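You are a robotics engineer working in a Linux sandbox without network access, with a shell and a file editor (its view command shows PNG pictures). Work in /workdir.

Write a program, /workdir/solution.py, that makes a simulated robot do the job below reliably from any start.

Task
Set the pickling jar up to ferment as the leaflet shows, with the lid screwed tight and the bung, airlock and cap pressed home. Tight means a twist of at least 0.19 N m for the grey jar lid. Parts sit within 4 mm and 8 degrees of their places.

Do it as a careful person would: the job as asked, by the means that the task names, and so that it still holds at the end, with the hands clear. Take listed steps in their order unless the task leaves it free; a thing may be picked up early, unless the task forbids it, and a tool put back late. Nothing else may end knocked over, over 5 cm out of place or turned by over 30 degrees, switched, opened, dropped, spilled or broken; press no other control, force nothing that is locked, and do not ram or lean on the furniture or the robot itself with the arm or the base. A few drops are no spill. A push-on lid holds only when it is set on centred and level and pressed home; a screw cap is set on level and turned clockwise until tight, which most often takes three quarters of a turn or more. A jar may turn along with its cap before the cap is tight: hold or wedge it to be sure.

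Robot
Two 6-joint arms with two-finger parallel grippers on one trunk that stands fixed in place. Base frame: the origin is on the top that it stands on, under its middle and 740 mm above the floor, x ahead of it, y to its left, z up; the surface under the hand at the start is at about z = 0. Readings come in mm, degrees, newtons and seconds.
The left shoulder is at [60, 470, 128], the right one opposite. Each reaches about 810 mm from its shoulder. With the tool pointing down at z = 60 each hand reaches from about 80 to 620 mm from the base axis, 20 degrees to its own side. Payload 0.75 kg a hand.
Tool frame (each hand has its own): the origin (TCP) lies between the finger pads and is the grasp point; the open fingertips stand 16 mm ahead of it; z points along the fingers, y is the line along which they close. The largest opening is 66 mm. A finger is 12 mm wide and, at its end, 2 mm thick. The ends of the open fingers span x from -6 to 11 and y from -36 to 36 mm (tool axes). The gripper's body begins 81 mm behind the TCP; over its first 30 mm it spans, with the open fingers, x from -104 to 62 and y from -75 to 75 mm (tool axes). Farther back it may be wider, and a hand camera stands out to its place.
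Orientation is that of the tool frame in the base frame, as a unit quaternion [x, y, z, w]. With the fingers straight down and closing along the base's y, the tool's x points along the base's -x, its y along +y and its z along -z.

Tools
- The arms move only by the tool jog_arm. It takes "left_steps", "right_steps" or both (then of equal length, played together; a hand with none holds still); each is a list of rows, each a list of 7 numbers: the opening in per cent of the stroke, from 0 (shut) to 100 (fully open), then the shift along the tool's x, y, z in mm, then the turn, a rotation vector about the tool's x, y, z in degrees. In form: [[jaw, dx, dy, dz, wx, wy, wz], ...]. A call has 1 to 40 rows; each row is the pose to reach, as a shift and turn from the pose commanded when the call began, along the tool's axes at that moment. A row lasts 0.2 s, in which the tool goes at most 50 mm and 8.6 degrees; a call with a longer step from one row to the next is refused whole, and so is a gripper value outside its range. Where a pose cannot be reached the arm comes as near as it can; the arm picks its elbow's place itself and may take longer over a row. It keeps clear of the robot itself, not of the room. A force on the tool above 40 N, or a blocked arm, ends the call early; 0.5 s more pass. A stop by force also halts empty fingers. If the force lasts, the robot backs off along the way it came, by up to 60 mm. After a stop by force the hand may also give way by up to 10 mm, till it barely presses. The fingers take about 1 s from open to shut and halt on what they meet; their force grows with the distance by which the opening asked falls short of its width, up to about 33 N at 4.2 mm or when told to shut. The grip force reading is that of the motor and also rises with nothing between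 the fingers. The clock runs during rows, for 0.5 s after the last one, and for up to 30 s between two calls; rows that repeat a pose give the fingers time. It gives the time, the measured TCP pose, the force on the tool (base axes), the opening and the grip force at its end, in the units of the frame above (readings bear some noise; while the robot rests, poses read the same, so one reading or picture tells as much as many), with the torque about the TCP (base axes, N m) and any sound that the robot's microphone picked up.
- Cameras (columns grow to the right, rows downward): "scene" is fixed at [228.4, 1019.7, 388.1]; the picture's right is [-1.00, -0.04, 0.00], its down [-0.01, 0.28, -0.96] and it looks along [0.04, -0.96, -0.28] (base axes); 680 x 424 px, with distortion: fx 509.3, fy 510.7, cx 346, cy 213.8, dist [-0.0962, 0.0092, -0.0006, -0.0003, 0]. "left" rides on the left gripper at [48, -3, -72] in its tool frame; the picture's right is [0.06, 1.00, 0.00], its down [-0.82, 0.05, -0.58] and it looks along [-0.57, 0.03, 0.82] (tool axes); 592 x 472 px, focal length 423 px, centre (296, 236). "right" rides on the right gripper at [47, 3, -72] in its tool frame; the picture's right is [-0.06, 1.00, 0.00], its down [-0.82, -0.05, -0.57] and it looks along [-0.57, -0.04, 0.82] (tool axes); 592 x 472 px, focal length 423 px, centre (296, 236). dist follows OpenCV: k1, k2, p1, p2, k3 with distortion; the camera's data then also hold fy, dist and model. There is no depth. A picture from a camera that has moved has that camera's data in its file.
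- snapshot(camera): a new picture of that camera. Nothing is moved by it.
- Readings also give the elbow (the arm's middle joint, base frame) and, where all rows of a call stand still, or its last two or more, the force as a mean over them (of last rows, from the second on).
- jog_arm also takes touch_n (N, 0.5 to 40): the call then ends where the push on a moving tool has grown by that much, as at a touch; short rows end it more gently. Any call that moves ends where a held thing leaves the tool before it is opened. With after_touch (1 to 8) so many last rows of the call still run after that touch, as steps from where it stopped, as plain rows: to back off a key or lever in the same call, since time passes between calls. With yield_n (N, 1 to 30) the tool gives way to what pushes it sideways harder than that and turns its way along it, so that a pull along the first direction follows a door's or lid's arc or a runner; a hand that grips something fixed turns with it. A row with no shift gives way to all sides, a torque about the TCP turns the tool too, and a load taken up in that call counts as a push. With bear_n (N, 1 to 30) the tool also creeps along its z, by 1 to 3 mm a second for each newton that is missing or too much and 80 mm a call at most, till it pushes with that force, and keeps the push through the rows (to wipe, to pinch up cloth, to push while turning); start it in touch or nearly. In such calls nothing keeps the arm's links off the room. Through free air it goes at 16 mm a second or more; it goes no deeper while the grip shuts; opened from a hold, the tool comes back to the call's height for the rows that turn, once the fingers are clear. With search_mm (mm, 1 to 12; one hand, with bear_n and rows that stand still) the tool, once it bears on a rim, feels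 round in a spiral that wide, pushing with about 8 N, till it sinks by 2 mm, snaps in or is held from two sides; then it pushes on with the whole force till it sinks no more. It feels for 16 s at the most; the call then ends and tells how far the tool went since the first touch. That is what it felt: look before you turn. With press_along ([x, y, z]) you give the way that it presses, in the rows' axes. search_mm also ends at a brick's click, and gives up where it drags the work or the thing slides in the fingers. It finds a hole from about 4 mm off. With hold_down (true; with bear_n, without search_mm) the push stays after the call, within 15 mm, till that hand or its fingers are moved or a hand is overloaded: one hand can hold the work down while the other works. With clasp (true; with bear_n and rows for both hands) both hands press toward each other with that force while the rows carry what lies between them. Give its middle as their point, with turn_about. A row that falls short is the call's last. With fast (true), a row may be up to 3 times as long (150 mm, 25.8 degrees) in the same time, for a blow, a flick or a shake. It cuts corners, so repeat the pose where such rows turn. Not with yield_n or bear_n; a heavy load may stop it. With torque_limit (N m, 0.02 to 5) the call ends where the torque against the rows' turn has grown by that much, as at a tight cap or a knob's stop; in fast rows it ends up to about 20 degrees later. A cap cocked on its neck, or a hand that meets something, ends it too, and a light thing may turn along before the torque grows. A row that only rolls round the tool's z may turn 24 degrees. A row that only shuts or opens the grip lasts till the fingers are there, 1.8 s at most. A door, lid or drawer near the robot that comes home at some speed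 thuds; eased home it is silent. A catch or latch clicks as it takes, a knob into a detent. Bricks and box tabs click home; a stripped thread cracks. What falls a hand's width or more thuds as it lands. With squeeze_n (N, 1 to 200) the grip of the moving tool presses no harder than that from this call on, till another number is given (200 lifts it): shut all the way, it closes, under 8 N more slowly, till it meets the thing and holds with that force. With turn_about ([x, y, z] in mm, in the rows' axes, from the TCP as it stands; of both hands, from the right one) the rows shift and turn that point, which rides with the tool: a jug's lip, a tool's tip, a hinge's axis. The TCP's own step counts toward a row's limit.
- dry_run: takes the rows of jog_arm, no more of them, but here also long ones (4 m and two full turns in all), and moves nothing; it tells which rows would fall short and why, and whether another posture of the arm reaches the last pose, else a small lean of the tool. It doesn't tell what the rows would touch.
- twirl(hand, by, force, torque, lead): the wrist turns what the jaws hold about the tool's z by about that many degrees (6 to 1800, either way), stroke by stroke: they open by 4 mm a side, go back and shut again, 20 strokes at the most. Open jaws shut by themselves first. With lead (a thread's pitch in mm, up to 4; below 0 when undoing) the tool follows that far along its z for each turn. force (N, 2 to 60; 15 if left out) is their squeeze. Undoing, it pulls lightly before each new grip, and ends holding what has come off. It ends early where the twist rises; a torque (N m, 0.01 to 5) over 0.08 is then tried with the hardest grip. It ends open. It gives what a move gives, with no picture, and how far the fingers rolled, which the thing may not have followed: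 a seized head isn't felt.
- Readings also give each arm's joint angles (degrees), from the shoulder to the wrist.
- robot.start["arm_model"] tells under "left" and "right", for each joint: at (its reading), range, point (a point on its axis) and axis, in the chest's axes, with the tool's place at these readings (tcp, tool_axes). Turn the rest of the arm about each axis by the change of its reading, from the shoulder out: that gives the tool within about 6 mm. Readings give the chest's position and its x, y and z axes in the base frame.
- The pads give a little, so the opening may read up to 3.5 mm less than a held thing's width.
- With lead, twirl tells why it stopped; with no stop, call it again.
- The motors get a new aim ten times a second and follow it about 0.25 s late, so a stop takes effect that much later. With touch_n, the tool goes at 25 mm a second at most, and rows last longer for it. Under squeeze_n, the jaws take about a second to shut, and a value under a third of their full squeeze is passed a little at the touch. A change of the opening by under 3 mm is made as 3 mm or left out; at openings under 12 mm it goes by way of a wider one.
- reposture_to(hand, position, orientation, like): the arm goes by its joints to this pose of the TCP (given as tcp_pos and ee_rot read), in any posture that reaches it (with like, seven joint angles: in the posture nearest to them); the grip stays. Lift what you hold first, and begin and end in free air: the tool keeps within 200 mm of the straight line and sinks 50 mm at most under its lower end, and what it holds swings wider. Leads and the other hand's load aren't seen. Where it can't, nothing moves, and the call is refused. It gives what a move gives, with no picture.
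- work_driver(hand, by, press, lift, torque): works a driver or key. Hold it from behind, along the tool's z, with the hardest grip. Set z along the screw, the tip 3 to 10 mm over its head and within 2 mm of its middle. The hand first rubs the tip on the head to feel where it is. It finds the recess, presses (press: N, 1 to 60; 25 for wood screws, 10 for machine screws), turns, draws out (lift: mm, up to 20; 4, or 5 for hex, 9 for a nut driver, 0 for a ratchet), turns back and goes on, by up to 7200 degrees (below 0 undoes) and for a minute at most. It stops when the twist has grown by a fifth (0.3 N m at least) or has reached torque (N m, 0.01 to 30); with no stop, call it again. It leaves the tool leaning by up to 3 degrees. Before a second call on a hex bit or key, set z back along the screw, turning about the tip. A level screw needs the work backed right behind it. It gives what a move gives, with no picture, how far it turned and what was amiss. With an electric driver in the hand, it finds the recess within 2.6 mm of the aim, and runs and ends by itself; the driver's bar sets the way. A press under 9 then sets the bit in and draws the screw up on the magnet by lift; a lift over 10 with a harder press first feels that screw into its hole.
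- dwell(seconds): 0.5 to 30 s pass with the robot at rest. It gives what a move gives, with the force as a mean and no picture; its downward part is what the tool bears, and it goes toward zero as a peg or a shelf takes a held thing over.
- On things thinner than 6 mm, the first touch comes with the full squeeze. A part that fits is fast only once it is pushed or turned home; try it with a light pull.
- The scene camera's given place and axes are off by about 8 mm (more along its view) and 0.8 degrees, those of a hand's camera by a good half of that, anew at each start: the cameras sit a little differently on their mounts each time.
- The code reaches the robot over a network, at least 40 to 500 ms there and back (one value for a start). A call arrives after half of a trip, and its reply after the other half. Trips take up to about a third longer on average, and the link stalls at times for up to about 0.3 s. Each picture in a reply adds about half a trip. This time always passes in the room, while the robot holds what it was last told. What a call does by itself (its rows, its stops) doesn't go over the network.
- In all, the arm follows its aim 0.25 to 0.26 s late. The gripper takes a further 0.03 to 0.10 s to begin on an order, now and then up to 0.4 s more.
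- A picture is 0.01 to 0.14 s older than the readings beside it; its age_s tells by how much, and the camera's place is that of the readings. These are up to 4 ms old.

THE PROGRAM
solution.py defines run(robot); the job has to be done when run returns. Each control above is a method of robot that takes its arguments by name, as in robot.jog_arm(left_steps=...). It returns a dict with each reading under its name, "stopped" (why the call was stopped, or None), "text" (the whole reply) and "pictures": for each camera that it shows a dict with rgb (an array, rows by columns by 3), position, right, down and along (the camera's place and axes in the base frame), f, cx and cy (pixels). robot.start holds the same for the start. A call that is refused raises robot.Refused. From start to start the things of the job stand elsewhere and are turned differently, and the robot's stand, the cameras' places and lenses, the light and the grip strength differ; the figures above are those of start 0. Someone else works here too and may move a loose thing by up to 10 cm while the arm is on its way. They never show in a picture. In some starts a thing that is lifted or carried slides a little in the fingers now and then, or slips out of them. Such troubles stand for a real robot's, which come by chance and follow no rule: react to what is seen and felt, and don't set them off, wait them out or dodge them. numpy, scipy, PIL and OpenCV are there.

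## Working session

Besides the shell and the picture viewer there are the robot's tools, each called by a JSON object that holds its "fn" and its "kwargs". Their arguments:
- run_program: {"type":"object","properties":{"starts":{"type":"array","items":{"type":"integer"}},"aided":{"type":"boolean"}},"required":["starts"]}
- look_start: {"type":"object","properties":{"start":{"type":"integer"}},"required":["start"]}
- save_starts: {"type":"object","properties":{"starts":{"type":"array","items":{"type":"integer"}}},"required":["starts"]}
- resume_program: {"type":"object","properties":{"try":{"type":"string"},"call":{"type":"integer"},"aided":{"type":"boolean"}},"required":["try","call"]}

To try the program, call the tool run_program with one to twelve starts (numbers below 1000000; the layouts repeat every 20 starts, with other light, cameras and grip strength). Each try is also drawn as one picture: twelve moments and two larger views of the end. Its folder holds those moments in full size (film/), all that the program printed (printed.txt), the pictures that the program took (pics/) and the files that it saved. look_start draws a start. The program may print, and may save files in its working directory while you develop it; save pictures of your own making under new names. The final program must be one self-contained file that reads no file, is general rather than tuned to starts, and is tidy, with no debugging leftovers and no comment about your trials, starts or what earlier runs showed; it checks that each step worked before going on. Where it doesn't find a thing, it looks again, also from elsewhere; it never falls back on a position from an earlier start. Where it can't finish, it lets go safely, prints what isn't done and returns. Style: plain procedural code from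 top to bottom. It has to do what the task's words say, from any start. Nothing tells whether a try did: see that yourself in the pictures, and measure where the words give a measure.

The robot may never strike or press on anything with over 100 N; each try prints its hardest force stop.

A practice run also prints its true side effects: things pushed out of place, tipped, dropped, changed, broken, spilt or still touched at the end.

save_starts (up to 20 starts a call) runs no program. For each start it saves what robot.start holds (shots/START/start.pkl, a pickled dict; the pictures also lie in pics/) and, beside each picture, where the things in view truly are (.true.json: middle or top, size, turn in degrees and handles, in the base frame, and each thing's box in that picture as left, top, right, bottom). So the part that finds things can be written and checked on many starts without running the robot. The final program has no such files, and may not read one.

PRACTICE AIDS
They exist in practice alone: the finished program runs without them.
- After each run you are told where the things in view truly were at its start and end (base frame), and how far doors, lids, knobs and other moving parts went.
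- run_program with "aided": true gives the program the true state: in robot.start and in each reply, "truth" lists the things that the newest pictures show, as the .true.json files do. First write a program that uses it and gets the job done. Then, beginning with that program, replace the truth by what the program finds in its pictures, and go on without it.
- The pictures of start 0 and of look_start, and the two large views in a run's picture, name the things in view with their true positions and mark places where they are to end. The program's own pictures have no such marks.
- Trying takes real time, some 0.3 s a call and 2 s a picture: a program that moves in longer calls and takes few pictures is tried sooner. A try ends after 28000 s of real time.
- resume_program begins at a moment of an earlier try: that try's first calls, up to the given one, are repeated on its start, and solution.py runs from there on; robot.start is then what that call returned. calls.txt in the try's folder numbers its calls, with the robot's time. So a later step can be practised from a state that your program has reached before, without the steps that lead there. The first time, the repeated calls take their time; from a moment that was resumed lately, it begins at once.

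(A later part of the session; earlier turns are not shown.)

```bash
cd /workdir; cat src/a_geometry.py src/b_vision.py
```

```text
"""Set up the pickle fermenter.

The parts go on in the leaflet's order: press plate, two weights, lid, collar,
bung, airlock, float and cap.  All of them are solids of revolution, so they
are found by fitting their outlines to the pictures of the hand cameras.  The
same sightings calibrate the arms.  Lengths are in mm, angles in degrees.
"""
import cv2
import numpy as np
from scipy.spatial.transform import Rotation

# ------------------------------------------------------------------ geometry

UP = np.array([0.0, 0.0, 1.0])


def unit(v):
    return v / np.maximum(np.linalg.norm(v, axis=-1, keepdims=True), 1e-9)


def size(v):
    return np.linalg.norm(v, axis=-1)


def ramp(x, low, high):
    return np.clip((x - low) / (high - low), 0, 1)


def rotation(vector):
    return cv2.Rodrigues(np.radians(np.asarray(vector, float)))[0]


def rotation_vector(matrix):
    return Rotation.from_matrix(matrix).as_rotvec(degrees=True)


def spin(axis, angle):
    """Rotations about one coordinate axis, for any array of angles."""
    c, s = np.cos(np.radians(angle)), np.sin(np.radians(angle))
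    i, j = (axis + 1) % 3, (axis + 2) % 3
    matrix = np.zeros(np.shape(c) + (3, 3))
    matrix[..., axis, axis] = 1
    matrix[..., i, i] = matrix[..., j, j] = c
    matrix[..., j, i], matrix[..., i, j] = s, -s
    return matrix


def heading(yaw):
    return spin(2, yaw)[..., 0]


def bearing(v):
    return np.degrees(np.arctan2(v[..., 1], v[..., 0]))


def angle_between(a, b):
    return np.degrees(np.arctan2(size(np.cross(a, b)), np.sum(a * b, -1)))


def across(axis):
    """Two unit vectors at right angles to the axis and to each other."""
    first = unit(np.cross(axis, UP if abs(axis[2]) < 0.7 else [1.0, 0.0, 0.0]))
    return np.array([first, np.cross(axis, first)])


def swing(a, b):
    """The smallest rotation that takes direction a to direction b."""
    return rotation(unit(np.cross(a, b)) * angle_between(a, b))


def least_squares(residuals, x, spread, rounds):
    """Robust Gauss-Newton fit with a zero-mean prior; returns x and its covariance.

    residuals(x) gives one row for each measurement, in units of its noise.
    """
    x = np.array(x, float)
    prior = np.diag(np.asarray(spread, float) ** -2)
    for _ in range(rounds):
        r = residuals(x)
        weight = np.repeat(1 / (1 + np.sum(r * r, 1) / 6), r.shape[1])
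        slopes = np.array([(residuals(x + d) - r).ravel() / 1e-3 for d in 1e-3 * np.eye(len(x))])
        covariance = np.linalg.inv((slopes * weight) @ slopes.T + prior)
        x -= covariance @ (slopes @ (weight * r.ravel()) + prior @ x)
    return x, covariance


# ---------------------------------------------------------------------- arms

HANDS = ("left", "right")
OTHER = {"left": "right", "right": "left"}
SIDE = {"left": 1, "right": -1}
SHOULDER = {h: np.array([60.0, 470.0 * SIDE[h], 128.0]) for h in HANDS}
JOINT_AXIS = (2, 1, 1, 2, 1, 2)
LINK = np.array([[0, 0, 0], [59.55, 0, 300], [0, 0, 200], [0, 0, 100], [0, 0, 104.8], [0, 0, 95]])
UPPER_ARM, FOREARM, HAND_LENGTH = float(size(LINK[1])), 300.0, 199.8
ELBOW_BEND = np.degrees(np.arctan2(LINK[1, 0], LINK[1, 2]))
CAMERA_PLACE = {h: np.array([47.4, -2.9 * SIDE[h], -72.0]) for h in HANDS}
CAMERA_TURN = {"left": rotation([-28.08, -26.45, 83.64]), "right": rotation([-26.87, -28.52, 90.21])}
FOCAL, CENTRE, WIDTH, HEIGHT = 423.1, np.array([295.5, 235.5]), 592, 472

# An arm's errors: six joint offsets, the sag of shoulder, elbow and wrist, a shift
# of the whole arm, and the camera's shift and turn on its mount.
ERROR_SPREAD = np.array([1, 1, 1.5, 2.5, 2.5, 2.5, 0.7, 0.7, 0.7, 6, 6, 3, 1, 1, 1, 0.4, 0.4, 0.4])

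errors = {}     # hand -> the errors as estimated so far
mount = {}      # hand -> the camera's place in the tool frame, as its fingers show it


def chain(hand, q):
    """The joints' places followed by the TCP, and the frame after each joint."""
    points, frames, frame = [SHOULDER[hand] + 0 * q[..., :3]], [], np.eye(3)
    for j in range(6):
        frame = frame @ spin(JOINT_AXIS[j], q[..., j])
        frames.append(frame)
        points.append(points[-1] + frame @ LINK[j])
    return points, frames


def nominal_pose(hand, q):
    points, frames = chain(hand, q)
    return points[-1], frames[-1]


def nominal_joints(hand, place, frame, longest=UPPER_ARM + FOREARM - 1e-6):
    """Inverse kinematics, elbow up; the wrist stays within longest of the shoulder."""
    wrist = place - HAND_LENGTH * frame[..., 2] - SHOULDER[hand]
    span = np.clip(size(wrist), 50, longest)
    elbow = np.arccos((span ** 2 - UPPER_ARM ** 2 - FOREARM ** 2) / (2 * UPPER_ARM * FOREARM))
    lean = np.arctan2(size(wrist[..., :2]), wrist[..., 2])
    lean = lean - np.arccos((span ** 2 + UPPER_ARM ** 2 - FOREARM ** 2) / (2 * span * UPPER_ARM))
    q1, q2, q3 = bearing(wrist), np.degrees(lean) - ELBOW_BEND, np.degrees(elbow) + ELBOW_BEND
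    m = np.swapaxes(spin(2, q1) @ spin(1, q2 + q3), -1, -2) @ frame
    q5 = np.degrees(np.arccos(np.clip(m[..., 2, 2], -1, 1)))
    q6 = np.degrees(np.arctan2(m[..., 2, 1], -m[..., 2, 0]))
    return np.stack([q1, q2, q3, bearing(m[..., 2]), q5, q6], -1)


def true_joints(q, error):
    """The angles at which the joints truly stand when they read q."""
    upper, fore = np.sin(np.radians(q[..., 1] + ELBOW_BEND)), np.sin(np.radians(q[..., 1] + q[..., 2]))
    tool = np.sin(np.radians(q[..., 1] + q[..., 2] + q[..., 4]))
    true = q + error[:6]
    true[..., 1] += error[6] * (upper + 0.6 * fore + 0.15 * tool)
    true[..., 2] += error[7] * (fore + 0.25 * tool)
    true[..., 4] += error[8] * tool
    return true


def tool_pose(hand, q, error=None):
    error = errors[hand] if error is None else error
    place, frame = nominal_pose(hand, true_joints(q, error))
    return place + error[9:12], frame


def camera_pose(hand, q, error=None):
    error = errors[hand] if error is None else error
    place, frame = tool_pose(hand, q, error)
    return place + frame @ (mount[hand] + error[12:15]), frame @ (rotation(error[15:]) @ CAMERA_TURN[hand])


def joints_for(hand, place, frame):
    """The joint readings at which the tool truly has this pose."""
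    true = nominal_joints(hand, place - errors[hand][9:12], frame)
    q = 2 * true - true_joints(true, errors[hand])
    return q + true - true_joints(q, errors[hand])


def tool_frame(yaw, tilt):
    """Fingers down, leaning by tilt toward yaw; the camera looks toward yaw."""
    return spin(2, yaw) @ spin(1, 180.0 - np.asarray(tilt))


# -------------------------------------------------------------------- shapes

# Each kind: its colour, its closed (radius, height) profile, the corners that show
# as rings and the pairs of corners that show as straight walls.
SHAPES = {
    "jar": ("olive", [(0, 86), (57, 86), (57, 19), (59.7, 19), (59.7, 0), (0, 0)], [4], [(3, 4)]),
    "plate": ("pale", [(0, 36), (4.4, 36), (6.4, 33), (6.4, 3.8), (37.6, 3.8), (37.6, 0), (0, 0)],
              [2, 3, 4], [(2, 3)]),
    "weight": ("pale", [(9, 15), (22.9, 15), (23.8, 13.8), (23.8, 0), (7.2, 0), (7.2, 13)], [2, 3, 5], [(2, 3)]),
    "lid": ("grey", [(11, 50), (21.2, 50), (21.9, 49.1), (21.9, 19.8), (47.7, 19.4), (47.7, 0), (44, 0), (44, 16),
                     (10.3, 16), (10.3, 48.8)], [2, 3, 4, 5, 9], [(2, 3), (4, 5)]),
    "collar": ("green", [(24.5, 16), (28, 16), (28.7, 14.8), (28.7, 0), (23, 0), (23, 14.3)], [2, 3, 4, 5], [(2, 3)]),
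    "bung": ("orange", [(6.5, 24), (14.2, 24), (14.85, 23.1), (14.85, 12.4), (9.5, 12.4), (9.5, 2.5), (7.5, 0), (5, 0),
                        (5, 22.4)], [2, 3, 8], [(2, 3), (4, 5)]),
    "airlock": ("clear", [(0, 74), (18, 74), (18, 18), (4.6, 18), (4.6, 2), (3, 0), (0, 0)], [1, 2, 4],
                [(1, 2), (3, 4)]),
    "float": ("blue", [(0, 34), (10, 34), (10.9, 33), (10.9, 0), (0, 0)], [2, 3], [(2, 3)]),
    "cap": ("red", [(0, 16.3), (20, 16.3), (21.8, 14.4), (21.8, 0), (18.3, 0), (18.3, 13), (0, 13)], [2, 3], [(2, 3)]),
    "block": ("tan", [(0, 30), (34, 30), (34, 0), (0, 0)], [], []),
}
TALL = {kind: max(z for _, z in shape[1]) for kind, shape in SHAPES.items()}
RADIUS = {kind: max(r for r, _ in shape[1]) for kind, shape in SHAPES.items()}
PROFILE = {kind: np.array(shape[1], float) - [0, TALL[kind] / 2] for kind, shape in SHAPES.items()}

# The edges of a finger as its camera sees them: outer root, two corners of the tip, inner root.
FINGER_EDGE = np.array([[20.6, 22.0, -40.0], [7.6, 0.5, 16.4], [-1.8, 0.0, 15.0], [-25.3, 6.3, -50.0]])


def section(kind):
    """The profile as a picture of the inside, five cells to the mm."""
    cells = np.zeros((700, 350), np.uint8)
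    cv2.fillPoly(cells, [np.round((PROFILE[kind] + [0, 70]) * 5).astype(np.int32)], 1)
    return cv2.erode(cells, np.ones((3, 3), np.uint8), borderType=cv2.BORDER_REPLICATE) > 0


SECTION = {kind: section(kind) for kind in SHAPES}
RAY_STEPS = np.r_[1.0, np.arange(2, 40, 1.5), np.arange(40, 240, 4)]


def new_thing(kind, at, axis=UP, level=None):
    """A thing by its middle and axis.  level is how well its height is known."""
    return {"kind": kind, "at": np.array(at, float), "axis": np.array(axis, float), "level": (at[2], level or 0.3)}


def hidden(points, eye, things):
    """Which of the points lie behind any of the things, seen from the eye."""
    rays = points[:, None] + unit(eye - points)[:, None] * RAY_STEPS[:, None]
    covered = np.zeros(len(points), bool)
    for thing in things:
        near = size(np.cross(thing["at"] - eye, unit(points - eye))) < RADIUS[thing["kind"]] + TALL[thing["kind"]] / 2
        offsets = rays[near] - thing["at"]
        z = offsets @ thing["axis"]
        r = np.sqrt(np.maximum(np.sum(offsets ** 2, -1) - z * z, 0))
        rows, columns = np.clip((z + 70) * 5, 0, 699).astype(int), np.minimum(r * 5, 349).astype(int)
        covered[near] |= SECTION[thing["kind"]][rows, columns].any(1)
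    return covered


def outline(thing, eye):
    """Points on the thing's rings and walls, from its middle, with their tangents."""
    kind, axis = thing["kind"], thing["axis"]
    profile, view = PROFILE[kind], eye - thing["at"]
    toward = view - (view @ axis) * axis
    first, second = unit(toward), np.cross(axis, unit(toward))
    scale = FOCAL / size(view)
    points, tangents = [], []
    for r, z in profile[SHAPES[kind][2]]:
        count = int(np.clip(1.5 * r * scale, 16, 90))
        phase = (np.arange(count)[:, None] + 0.5) * 2 * np.pi / count
        spokes = np.cos(phase) * first + np.sin(phase) * second
        points.append(r * spokes + z * axis)
        tangents.append(np.cross(axis, spokes))
    for i, j in SHAPES[kind][3]:
        lean = profile[i, 0] / size(toward)
        count = int(np.clip(abs(profile[i, 1] - profile[j, 1]) * scale * size(toward) / size(view) / 4, 2, 24))
        heights = np.linspace(profile[i, 1], profile[j, 1], 2 * count + 1)[1::2, None]
        for side in (1, -1) if lean < 0.95 else ():
            spoke = lean * first + side * np.sqrt(1 - lean * lean) * second
            points.append(profile[i, 0] * spoke + heights * axis)
            tangents.append(np.tile(side * axis, (count, 1)))
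    return np.concatenate(points), np.concatenate(tangents)


# ------------------------------------------------------------------ pictures

def project(camera, points):
    local = (points - camera[0]) @ camera[1]
    return CENTRE + FOCAL * local[..., :2] / np.maximum(local[..., 2:], 1.0)


def ray(camera, pixel):
    return unit(camera[1] @ np.r_[(pixel - CENTRE) / FOCAL, 1.0])


def sample(image, pixels, outside=0):
    """The image's values at pixels of shape (rows, columns, 2)."""
    grid = np.clip(pixels, -9, 999).astype(np.float32)
    return cv2.remap(image, grid[..., 0], grid[..., 1], cv2.INTER_LINEAR, borderValue=outside)


def finger_pixels(hand, opening, place):
    """The corners of both fingers in the picture of a camera at this place on the tool."""
    corners = np.array([(FINGER_EDGE + [0, opening / 2, 0]) * [1, side, 1] for side in (-1, 1)])
    return project((place, CAMERA_TURN[hand]), corners)


def clear_of_fingers(hand, opening):
    mask = np.zeros((HEIGHT, WIDTH), np.uint8)
    for side, corners in zip((-1, 1), finger_pixels(hand, opening, mount[hand])):
        edge = CENTRE[0] + side * 900
        polygon = np.vstack([corners, [edge, 900], [edge, corners[0, 1] - 15], corners[0] - [0, 15]])
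        cv2.fillPoly(mask, [np.round(polygon).astype(np.int32)], 1)
    mask[[0, -1]] = mask[:, [0, -1]] = 1
    return (cv2.dilate(mask, np.ones((9, 9), np.uint8)) == 0).astype(np.float32)


def colour_maps(image, clear):
    """How much each pixel looks like each colour, judged against the table's wood."""
    logs = np.log(image + 4)
    a, b, light = logs[..., 0] - logs[..., 1], logs[..., 1] - logs[..., 2], logs.mean(2)
    wood = (a > 0.22) & (a < 0.6) & (abs(b - a - 0.07) < 0.15) & (light > 3.6) & (clear > 0)
    base = [np.median(c[wood]) for c in (a, b, light)] if wood.sum() > 8000 else (0.38, 0.45, 4.55)
    a, b, light = a - base[0], b - base[1], light - base[2]
    warm, green = a + b, b - a
    neutral = ramp(-warm, 0.25, 0.45) * ramp(warm, -1.3, -1.0) * ramp(-abs(green), -0.28, -0.18)
    maps = {
        "wood": ramp(-abs(warm + 0.25 * light), -0.35, -0.25) * ramp(-abs(green), -0.14, -0.09),
        "red": ramp(-green, 0.3, 0.55),
        "orange": ramp(warm + 0.4 * light, 0.18, 0.36) * ramp(-abs(green), -0.4, -0.25),
        "green": ramp(green, 0.4, 0.65) * ramp(-a, 0.25, 0.45),
        "blue": ramp(-warm, 0.95, 1.25) * ramp(-b, 0.4, 0.6),
        "olive": ramp(green, 0.08, 0.18) * ramp(-a, 0.08, 0.2),
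        "tan": ramp(green, 0.06, 0.12) * ramp(-green, -0.4, -0.3) * ramp(warm, -0.5, -0.35) * ramp(light, -0.5, -0.2),
        "grey": neutral * ramp(-light, -0.5, -0.25),
        "pale": neutral * ramp(light, -0.3, 0.1),
        "clear": neutral * ramp(light, -0.6, -0.2) * ramp(-warm, 0.4, 0.6),
        "neutral": neutral,
    }
    return {name: (values * clear).astype(np.float32) for name, values in maps.items()}


def new_picture(hand, q, opening, rgb):
    image = cv2.GaussianBlur(rgb.astype(np.float32), (0, 0), 0.7)
    clear = clear_of_fingers(hand, opening)
    redness = cv2.GaussianBlur(150 * np.log((image[..., 0] + 8) / (image[..., 1] + 8)), (0, 0), 0.7)
    return {"hand": hand, "q": q, "image": image, "redness": redness, "clear": clear,
            "colours": colour_maps(image, clear)}


def edge_image(picture, kind):
    """The glass jar has no firm edge but where its green foot meets the wood."""
    return picture["redness" if kind == "jar" else "image"]


def contrast(before, after):
    """How unlike two samples are; samples of one channel count only where they rise."""
    if before.ndim == 2:
        return np.maximum(after - before, 0) / 10
    return size(after - before) / np.sqrt((after + before).mean(-1) / 2 + 8)


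def camera_of(picture):
    return camera_pose(picture["hand"], picture["q"])


def find_edges(image, pixels, normals, reach):
    """The strongest edge near each pixel along its normal: offset and strength (0 to 1)."""
    steps = np.arange(-reach - 1, reach + 1.01, 0.5)
    line = pixels[:, None] + normals[:, None] * steps[:, None]
    tangents = (normals[:, ::-1] * [-1, 1])[:, None]
    values = sum(sample(image, line + k * tangents) for k in (-1, 0, 1)) / 3
    slope = size(values[:, 2:] - values[:, :-2]) if image.ndim == 3 else values[:, 2:] - values[:, :-2]
    peaks = (slope[:, 1:-1] >= slope[:, :-2]) & (slope[:, 1:-1] > slope[:, 2:])
    score = slope[:, 1:-1] * peaks * np.exp(-0.75 * (steps[2:-2] / reach) ** 2)
    rows, best = np.arange(len(pixels)), score.argmax(1) + 1
    before, peak, after = (slope[rows, best + k] for k in (-1, 0, 1))
    offset = steps[best + 1] + np.clip(0.25 * (before - after) / np.minimum(before - 2 * peak + after, -1e-6), -1, 1)
    return offset, ramp(contrast(values[:, :-2], values[:, 2:])[rows, best], 0.2, 1) * (score.max(1) > 0)


def measure_mount(hand, images, opening):
    """Find the camera's place on the tool from the dark fingers in its pictures."""
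    image = np.sort([rgb.max(2) for rgb in images], 0)[-2].astype(np.float32)
    image = cv2.GaussianBlur(np.minimum(130 * image / np.median(image[:100]), 130), (0, 0), 1.0)
    parts = np.array([[0, t] for t in np.linspace(0.72, 0.97, 12)] + [[1, t] for t in np.linspace(0.2, 0.8, 8)]
                     + [[2, t] for t in np.linspace(0.03, 0.6, 16)])
    edge, along = parts[:, 0].astype(int), parts[:, 1:]

    def edge_pixels(shift):
        corners = finger_pixels(hand, opening, CAMERA_PLACE[hand] + shift)
        tangents = unit(corners[:, edge + 1] - corners[:, edge])
        outward = tangents[..., ::-1] * [1, -1] * np.array([1, -1])[:, None, None]
        return (corners[:, edge] * (1 - along) + corners[:, edge + 1] * along).reshape(-1, 2), outward.reshape(-1, 2)

    def step_up(shift):
        pixels, outward = edge_pixels(shift)
        return np.diff(sample(image, pixels[:, None] + outward[:, None] * [[-6], [6]], 60)).sum()

    grid = np.stack(np.meshgrid(*[np.arange(-12, 12.1, 1.5)] * 3), -1).reshape(-1, 3)
    shift = max(grid, key=step_up)
    for reach in (8, 4, 2):
        pixels, outward = edge_pixels(shift)
        offset, strength = find_edges(image, pixels, outward, reach)
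        target, weight = pixels + outward * offset[:, None], strength * 4 / reach
        shift, _ = least_squares(
            lambda x: (np.sum((edge_pixels(x)[0] - target) * outward, 1) * weight)[:, None], shift, [5, 5, 5], 3)
    mount[hand] = CAMERA_PLACE[hand] + shift


def silhouette(thing, camera):
    phase = np.linspace(0, 2 * np.pi, 21)
    spokes = np.c_[np.cos(phase), np.sin(phase)] @ across(thing["axis"])
    profile = PROFILE[thing["kind"]]
    rings = thing["at"] + profile[:, :1, None] * spokes + profile[:, 1:, None] * thing["axis"]
    rings = np.round(np.clip(project(camera, rings), -3000, 3000)).astype(np.int32)
    following = np.roll(rings, -1, 0)
    mask = np.zeros((HEIGHT, WIDTH), np.uint8)
    for face in np.stack([rings[:, :-1], rings[:, 1:], following[:, 1:], following[:, :-1]], 2).reshape(-1, 4, 2):
        cv2.fillConvexPoly(mask, face, 1)
    return mask


def match_colour(picture, thing, reach, clear=None):
    """Slide the thing's silhouette over its colour: the best score and the pixel of its middle."""
    camera = camera_of(picture)
    clear = picture["clear"] if clear is None else clear
    inside = silhouette(thing, camera)
    middle = project(camera, thing["at"])
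    if inside.sum() < 60:
        return 0.0, middle
    grown = cv2.dilate(inside, np.ones((13, 13), np.uint8))
    band = grown - cv2.dilate(inside, np.ones((3, 3), np.uint8))
    x, y, w, h = cv2.boundingRect(grown)
    colour = picture["colours"][SHAPES[thing["kind"]][0]] * clear

    def total(image, mask):
        window = np.pad(image, reach)[y:y + h + 2 * reach, x:x + w + 2 * reach]
        return cv2.matchTemplate(window, mask[y:y + h, x:x + w].astype(np.float32), cv2.TM_CCORR)

    score = (total(colour, inside) / np.maximum(total(clear, inside), 0.4 * inside.sum())
             - total(colour, band) / np.maximum(total(clear, band), 0.3 * band.sum() + 1))
    _, best, _, place = cv2.minMaxLoc(score)
    return best, middle + place - reach


def visible_outline(picture, camera, thing, others):
    """The outline points that the picture shows: offsets, pixels, normals, and their share of all."""
    offsets, tangents = outline(thing, camera[0])
    facing = ~hidden(thing["at"] + offsets, camera[0], [thing])
    pixels = project(camera, thing["at"] + offsets)
    used = facing & (sample(picture["clear"], pixels[None])[0] > 0.9)
    used[used] = ~hidden(thing["at"] + offsets[used], camera[0], others)
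    normals = unit(project(camera, thing["at"] + offsets + 0.1 * tangents) - pixels)[:, ::-1] * [-1, 1]
    return offsets[used], pixels[used], normals[used], used.sum() / max(facing.sum(), 1)


def match_edges(picture, thing, others, reach):
    """The shift, within reach pixels, that lays the thing's outline best on the picture's edges."""
    _, pixels, normals, _ = visible_outline(picture, camera_of(picture), thing, others)
    if len(pixels) < 12:
        return np.zeros(2)
    steps = np.arange(-reach, reach + 0.1, 1.5)
    shifts = np.stack(np.meshgrid(steps, steps), -1).reshape(-1, 2)
    image, places = edge_image(picture, thing["kind"]), pixels + shifts[:, None]
    steepness = contrast(sample(image, places - 1.5 * normals), sample(image, places + 1.5 * normals))
    score = np.mean(np.minimum(steepness, 4) * sample(picture["clear"], places), 1)
    return shifts[np.argmax(score * (1 - 0.1 * (size(shifts) / reach) ** 2))]


def fit_outline(picture, thing, others, play=(6, 6, 6), lean=0.01, reaches=(5, 3, 2, 1.5)):
    """Move a thing until its outline lies on the picture's edges.

    play is how far it may be off across and along the view, lean how far its axis may be.
    The result tells the share of the outline in view, and the share of that on an edge.
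    """
    camera = camera_of(picture)
    view = unit(thing["at"] - camera[0])
    shifts, leans = np.vstack([across(view), view]), across(thing["axis"])
    x = np.zeros(5)
    for reach in reaches:
        turn = rotation(x[3:] @ leans)
        fit = dict(thing, at=thing["at"] + x[:3] @ shifts, axis=turn @ thing["axis"])
        offsets, pixels, normals, shown = visible_outline(picture, camera, fit, others)
        if len(pixels) < 12:
            return dict(thing, shown=0.0, support=0.0)
        offset, strength = find_edges(edge_image(picture, thing["kind"]), pixels, normals, reach)
        target, upright = pixels + normals * offset[:, None], offsets @ turn

        def misses(y):
            points = thing["at"] + y[:3] @ shifts + upright @ rotation(y[3:] @ leans).T
            return np.sum((project(camera, points) - target) * normals, 1)

        weight = np.sqrt(strength) * 5 / reach
        x, covariance = least_squares(lambda y: (misses(y) * weight)[:, None], x, [*play, lean, lean], 3)
    near = abs(misses(x)) < 0.7 + FOCAL * 0.15 / size(thing["at"] - camera[0])
    return dict(thing, at=thing["at"] + x[:3] @ shifts, axis=rotation(x[3:] @ leans) @ thing["axis"], shown=shown,
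                covariance=6 * shifts.T @ covariance[:3, :3] @ shifts, support=np.mean(near * ramp(strength, 0, 0.4)))
```

```bash
cd /workdir; cat src/c_world.py src/d_clearance.py
```

```text
# ----------------------------------------------------------------- the table

things = {}     # name -> thing, for all that stands still
sightings = []  # where the cameras saw things
leaflet = {}    # middle of the leaflet's foot line, and the way in which it leans

LEAFLET_HALF, LEAFLET_DEPTH, LEAFLET_TOP, LEAFLET_SLOPE = 210, 193, 265, 1.75
POLE_FOOT = np.zeros(2)


def on_table(point):
    bases = min(size(point[:2] - SHOULDER[h][:2]) for h in HANDS)
    return -60 < point[0] < 760 and abs(point[1]) < 620 and bases > 90 and size(point[:2] - POLE_FOOT) > 55


def resting_poses(kind, fallen):
    """The ways in which a part can rest on the table: axis and height of its middle."""
    lying = [(heading(yaw), RADIUS[kind]) for yaw in range(0, 360, 15)]
    if kind == "airlock":
        return lying + ([(-UP, TALL[kind] / 2)] if fallen else [])
    poses = [(UP, TALL[kind] / 2)]
    if fallen and kind not in ("weight", "collar"):
        poses += [(-UP, TALL[kind] / 2)] + (lying if kind in ("float", "bung") else [])
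    return poses


def drop_to(camera, pixel, height):
    way = ray(camera, pixel)
    return camera[0] + way * (height - camera[0][2]) / min(way[2], -0.05)


def examine(picture, thing, reach, others=(), **freedom):
    """Look for a thing within reach pixels of where it is thought to be."""
    camera = camera_of(picture)
    for window in (reach, 5) if reach > 12 else (reach,):
        score, pixel = match_colour(picture, thing, window, unobstructed(picture, thing, others))
        thing = dict(thing, at=drop_to(camera, pixel, thing["at"][2]))
    if score < 0.3 or thing["kind"] == "block":
        return dict(thing, score=score, shown=0.0, support=0.0, range=1.0)
    distance = size(thing["at"] - camera[0])
    slide = match_edges(picture, thing, others, 7 + 0.12 * FOCAL * RADIUS[thing["kind"]] / distance)
    thing = dict(thing, at=drop_to(camera, pixel + slide, thing["at"][2]))
    freedom = {"play": (5, 5, 0.04 * distance), "lean": 5 if abs(thing["axis"][2]) < 0.5 else 0.01, **freedom}
    return dict(fit_outline(picture, thing, others, **freedom), score=score, range=distance)


def convincing(fit):
    if fit["kind"] == "block":
        return fit["score"] > 0.55
    return fit["score"] > 0.45 and fit["shown"] > 0.45 and fit["support"] > 0.65


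def search(picture, kind, fallen=False):
    """All things of one kind that the picture shows on the table."""
    camera = camera_of(picture)
    blobs = (cv2.GaussianBlur(picture["colours"][SHAPES[kind][0]], (0, 0), 1.5) > 0.5).astype(np.uint8)
    count, labels, stats, _ = cv2.connectedComponentsWithStats(blobs)
    found = []
    for label in 1 + np.argsort(-stats[1:, 4])[:10]:
        if stats[label, 4] < 60:
            break
        hull = cv2.convexHull(cv2.findNonZero((labels == label).astype(np.uint8)))
        moments = cv2.moments(hull)
        pixel = np.array([moments["m10"], moments["m01"]]) / max(moments["m00"], 1)
        at = drop_to(camera, pixel, TALL[kind] / 2)
        radius = FOCAL * RADIUS[kind] / size(at - camera[0])
        area = np.pi * radius ** 2 * max(1, TALL[kind] / RADIUS[kind] / 2)
        if not on_table(at) or not 0.25 < moments["m00"] / area < 4 or behind_leaflet(at, camera[0]):
            continue
        guesses = [new_thing(kind, drop_to(camera, pixel, z), axis) for axis, z in resting_poses(kind, fallen)]
        if len(guesses) > 3:
            guesses.sort(key=lambda guess: -match_colour(picture, guess, 6)[0])
            guesses = guesses[:3] + [dict(guesses[0], axis=-guesses[0]["axis"])]
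        fits = [examine(picture, guess, int(0.7 * radius) + 6) for guess in guesses]
        fit = max(fits, key=merit)
        if convincing(fit) and all(size(fit["at"] - known["at"]) > 25 for known in found):
            found.append(fit)
    return found


def merit(fit):
    return fit["score"] * (0.2 + fit["support"]) * (0.5 + fit["shown"])


def record(picture, fit, thing):
    """Keep a fitted outline as a sighting of the thing."""
    eye, frame = camera_of(picture)
    seen = (fit["at"] - eye) @ frame
    lateral = 0.25 + 0.001 * size(seen)
    covariance = frame.T @ fit["covariance"] @ frame + lateral ** 2 * np.eye(3) + 0.015 ** 2 * np.outer(seen, seen)
    sightings.append({"hand": picture["hand"], "q": picture["q"], "thing": thing, "seen": seen,
                      "weight": np.linalg.cholesky(np.linalg.inv(covariance)).T})


def adjust(rounds=2):
    """Fit both arms' errors and the places of the things to all sightings."""
    marks = list({id(s["thing"]): s["thing"] for s in sightings}.values())
    index = {id(mark): i for i, mark in enumerate(marks)}
    start = np.array([[*mark["at"][:2], mark["level"][0]] for mark in marks])
    groups = []
    for k, hand in enumerate(HANDS):
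        own = [s for s in sightings if s["hand"] == hand]
        if own:
            groups.append((k, hand, [index[id(s["thing"])] for s in own],
                           *(np.array([s[key] for s in own]) for key in ("q", "seen", "weight"))))
    count, cameras = len(ERROR_SPREAD), {}

    def residuals(x):
        places, rows = start + x[2 * count:].reshape(-1, 3), []
        for k, hand, which, q, seen, weight in groups:
            error = x[k * count:(k + 1) * count]
            key = (hand, error.tobytes())
            if key not in cameras:
                cameras[key] = camera_pose(hand, q, error)
            eye, frame = cameras[key]
            rows.append(np.einsum("nij,nj->ni", weight, np.einsum("ni,nij->nj", places[which] - eye, frame) - seen))
        return np.concatenate(rows)

    if marks:
        x = np.r_[errors["left"], errors["right"], (np.array([mark["at"] for mark in marks]) - start).ravel()]
        spread = np.r_[ERROR_SPREAD, ERROR_SPREAD, np.ravel([[50, 50, mark["level"][1]] for mark in marks])]
        x, _ = least_squares(residuals, x, spread, rounds)
        errors.update(left=x[:count], right=x[count:2 * count])
        for mark, place in zip(marks, start + x[2 * count:].reshape(-1, 3)):
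            mark["at"] = place
        return residuals(x)


def leaflet_coordinates(points):
    """Distance behind the leaflet's foot line, distance along it, and height."""
    return (points - leaflet["foot"]) @ spin(2, leaflet["yaw"])


def leaflet_gap(points):
    if not leaflet:
        return np.full(points.shape[:-1], 999.0)
    back, along, height = np.moveaxis(leaflet_coordinates(points), -1, 0)
    face = (height - LEAFLET_SLOPE * back) / np.hypot(1, LEAFLET_SLOPE)
    return np.max([face, abs(along) - LEAFLET_HALF, height - LEAFLET_TOP, back - LEAFLET_DEPTH], 0)


def behind_leaflet(point, eye):
    return leaflet_gap(np.linspace(point, eye, 30)).min() < -5


def find_leaflet(pictures):
    """Place the leaning board so that it covers paper and is bordered by wood."""
    back, along = (g.ravel() for g in np.meshgrid([5, 15, 40, 80], np.linspace(-198, 198, 12)))
    paper = np.c_[back, along, back * LEAFLET_SLOPE]
    front = [[-10, y, 0] for y in np.linspace(-200, 200, 24)]
    border = np.array(front + [[x, y, 0] for x in np.linspace(0, 60, 8) for y in (-225, 225)])

    def scores(poses):
        frames, feet = spin(2, poses[:, 2]), np.c_[poses[:, :2], 0 * poses[:, 0]]
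        shares = []
        for points in (paper, border):
            places = feet[:, None] + points @ np.swapaxes(frames, 1, 2)
            views = [(picture["colours"], project(camera_of(picture), places)) for picture in pictures]
            wood, white = (sum(sample(maps[name], pixels) for maps, pixels in views) for name in ("wood", "neutral"))
            shares.append([np.mean(count / (wood + white + 0.3), 1) for count in (wood, white)])
        return shares[0][1] - 5 * shares[0][0] + shares[1][0] - 3 * shares[1][1]

    best = np.array([530.0, 0.0, 0.0])
    for steps in ([np.arange(-150, 120, 15), np.arange(-560, 561, 35), np.arange(-21, 22, 6)],
                  [np.arange(-16, 17, 4), np.arange(-40, 41, 8), np.arange(-6, 7, 1.5)]):
        poses = best + np.stack(np.meshgrid(*steps), -1).reshape(-1, 3)
        best = poses[scores(poses).argmax()]
    leaflet.update(foot=np.r_[best[:2], 0.0], yaw=best[2])


NAMES = {"jar": ["jar"], "plate": ["plate"], "weight": ["first weight", "second weight"], "lid": ["lid"],
         "collar": ["collar"], "bung": ["bung"], "airlock": ["airlock"], "float": ["float"], "cap": ["cap"],
         "block": ["block"]}
KIND = {name: kind for kind, names in NAMES.items() for name in names}


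def settle_on_table(fit):
    """The thing that a fitted outline stands for, resting on the table."""
    axis = fit["axis"]
    axis = unit(axis * [1, 1, 0]) if abs(axis[2]) < 0.5 else UP * np.sign(axis[2])
    return new_thing(fit["kind"], [*fit["at"][:2], fit["level"][0]], axis)


def map_table(pictures):
    """Find the parts in the first pictures, and with them the arms' errors."""
    for gather in (60, 25):
        found = [(picture, fit) for picture in pictures for kind in NAMES for fit in search(picture, kind)]
        found.sort(key=lambda pair: -merit(pair[1]))
        things.clear()
        sightings.clear()
        for kind, names in NAMES.items():
            own = [pair for pair in found if pair[1]["kind"] == kind]
            for name in names:
                groups = [[b for b in own if size(a[1]["at"][:2] - b[1]["at"][:2]) < gather] for a in own]
                if groups:
                    group = max(groups, key=lambda g: sum(merit(fit) ** 2 for _, fit in g))
                    own = [pair for pair in own if all(pair is not member for member in group)]
                    things[name] = settle_on_table(max((fit for _, fit in group), key=lambda f: merit(f) / f["range"]))
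                    for picture, fit in group if kind != "block" else ():
                        record(picture, fit, things[name])
        adjust(10)
        find_leaflet(pictures)


# ----------------------------------------------------------------- clearance

# What a kind takes up, as tubes: inner radius, outer radius, bottom, top.
BULK = {kind: [(-99, RADIUS[kind], 0, TALL[kind])] for kind in SHAPES}
BULK.update(jar=[(-99, 60, 0, 88), (40, 57, 88, 102), (40, 44, 102, 126)], block=[(-99, 39, 0, 32)],
            plate=[(-99, 38, 0, 4), (-99, 6.5, 0, 36)], lid=[(-99, 48, 0, 20), (-99, 22, 0, 50)],
            airlock=[(16.5, 18, 18, 74), (-99, 5, 0, 62)])

# The hand as balls (x, y, z, radius), with a margin; fingers are given by one of them, shut.
FINGER_BALLS = np.array([(x * side, y, z, r) for side in (-1, 1) for x, y, z, r in [
    (4, 1, 15, 1), (6, 3, 6, 3), (8, 5, -6, 5), (11, 8, -20, 7), (15, 11, -38, 11), (15, 13, -60, 15)]], float)
BODY_BALLS = np.array([(0, y, -92, 26) for y in (-62, -30, 0, 30, 62)] + [
    (50, 0, -77, 20), (28, 0, -86, 16), (-80, 0, -120, 44), (-40, 0, -125, 30), (0, 0, -130, 40), (0, 0, -170, 40),
    (0, 0, -205, 42)], float)
POLE = np.linspace([-10, 0, 80], [-200, 0, 560], 14)
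JOINT_LOW, JOINT_HIGH = np.array([-170, -95, 14, -165, 12, -170]), np.array([170, 66, 170, 165, 122, 170])
LONGEST_SPAN = 598

held = {}       # hand -> the thing that it holds, in its tool frame


def in_world(hand, q, part):
    place, frame = tool_pose(hand, q)
    return dict(part, at=place + frame @ part["at"], axis=frame @ part["axis"])


def in_tool(hand, q, thing):
    place, frame = tool_pose(hand, q)
    return dict(thing, at=(thing["at"] - place) @ frame, axis=thing["axis"] @ frame)


def part_balls(part):
    """Balls that cover a held part."""
    r, half = RADIUS[part["kind"]], TALL[part["kind"]] / 2
    phase = np.arange(10) * np.pi / 5
    ring = (r - 5) * np.c_[np.cos(phase), np.sin(phase)] @ across(part["axis"])
    return np.array([[*(part["at"] + spoke + z * part["axis"]), 7] for z in (5 - half, half - 5) for spoke in ring])


def arm_balls(hand, q, opening, part=None):
    """Centres and radii of the balls that stand for hand, load and arm at the joint angles q."""
    fingers = [(FINGER_BALLS + [0, opening / 2, 0, 0]) * [1, side, 1, 1] for side in (-1, 1)]
    local = np.vstack(fingers + [BODY_BALLS] + ([part_balls(part)] if part else []))
    points, frames = chain(hand, true_joints(q, errors[hand]))
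    centres = points[-1][..., None, :] + local[:, :3] @ np.swapaxes(frames[-1], -1, -2)
    links = [points[i] + (points[j] - points[i]) * t for i, j in ((1, 2), (2, 4)) for t in np.arange(0.3, 1.01, 0.14)]
    centres = np.concatenate([centres, np.stack(links, -2)], -2) + errors[hand][9:12]
    return centres, np.r_[local[:, 3], [38] * len(links)]


def tube_gap(points, base, axis, tubes):
    offsets = points - base
    z = offsets @ axis
    r = np.sqrt(np.maximum(np.sum(offsets ** 2, -1) - z * z, 0))
    gaps = []
    for inner, outer, bottom, top in tubes:
        side, end = np.maximum(inner - r, r - outer), np.maximum(bottom - z, z - top)
        gaps.append(np.hypot(np.maximum(side, 0), np.maximum(end, 0)) + np.minimum(np.maximum(side, end), 0))
    return np.min(gaps, 0)


def thing_gap(points, thing):
    return tube_gap(points, thing["at"] - thing["axis"] * TALL[thing["kind"]] / 2, thing["axis"], BULK[thing["kind"]])


def room_gap(points, skip=()):
    """How far the points are from the furniture, the robot's feet and the things."""
    gaps = [leaflet_gap(points), 735 - points[..., 0], tube_gap(points, np.zeros(3), UP, [(-99, 55, 0, 110)]),
            size(points[..., None, :] - POLE).min(-1) - 28]
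    gaps += [tube_gap(points, SHOULDER[h] * [1, 1, 0], UP, [(-99, 108, 0, 22), (-99, 70, 0, 100)]) for h in HANDS]
    gaps += [thing_gap(points, thing) for name, thing in things.items() if name not in skip]
    return np.min(gaps, 0)


def clearance(hand, q, opening, part=None, skip=(), other=None):
    """The least gap between the arm and its surroundings; other is the other arm's joint angles."""
    centres, radii = arm_balls(hand, q, opening, part)
    gap = np.minimum(room_gap(centres, skip), centres[..., 2] + 20 * (radii < 6)) - radii
    if other is not None:
        theirs, their_radii = arm_balls(OTHER[hand], other, 66)
        theirs, their_radii = theirs[their_radii > 6], their_radii[their_radii > 6]
        gap = np.minimum(gap, (size(centres[..., None, :] - theirs) - their_radii).min(-1) - radii - 15)
    return gap.min(-1)


def strain(hand, q):
    """How awkward a posture is: 0 when easy, infinite when out of range."""
    span = size(chain(hand, q)[0][4] - SHOULDER[hand])
    cost = 2 * ramp(span, 560, LONGEST_SPAN) ** 2 + (q[..., 3] / 60) ** 2 + 2 * ramp(-q[..., 4], -40, -12)
    cost = cost + ramp(q[..., 4], 110, 122) + ramp(abs(q[..., 5]), 140, 170)
    return np.where((span < LONGEST_SPAN) & np.all((q > JOINT_LOW) & (q < JOINT_HIGH), -1), cost, np.inf)
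```

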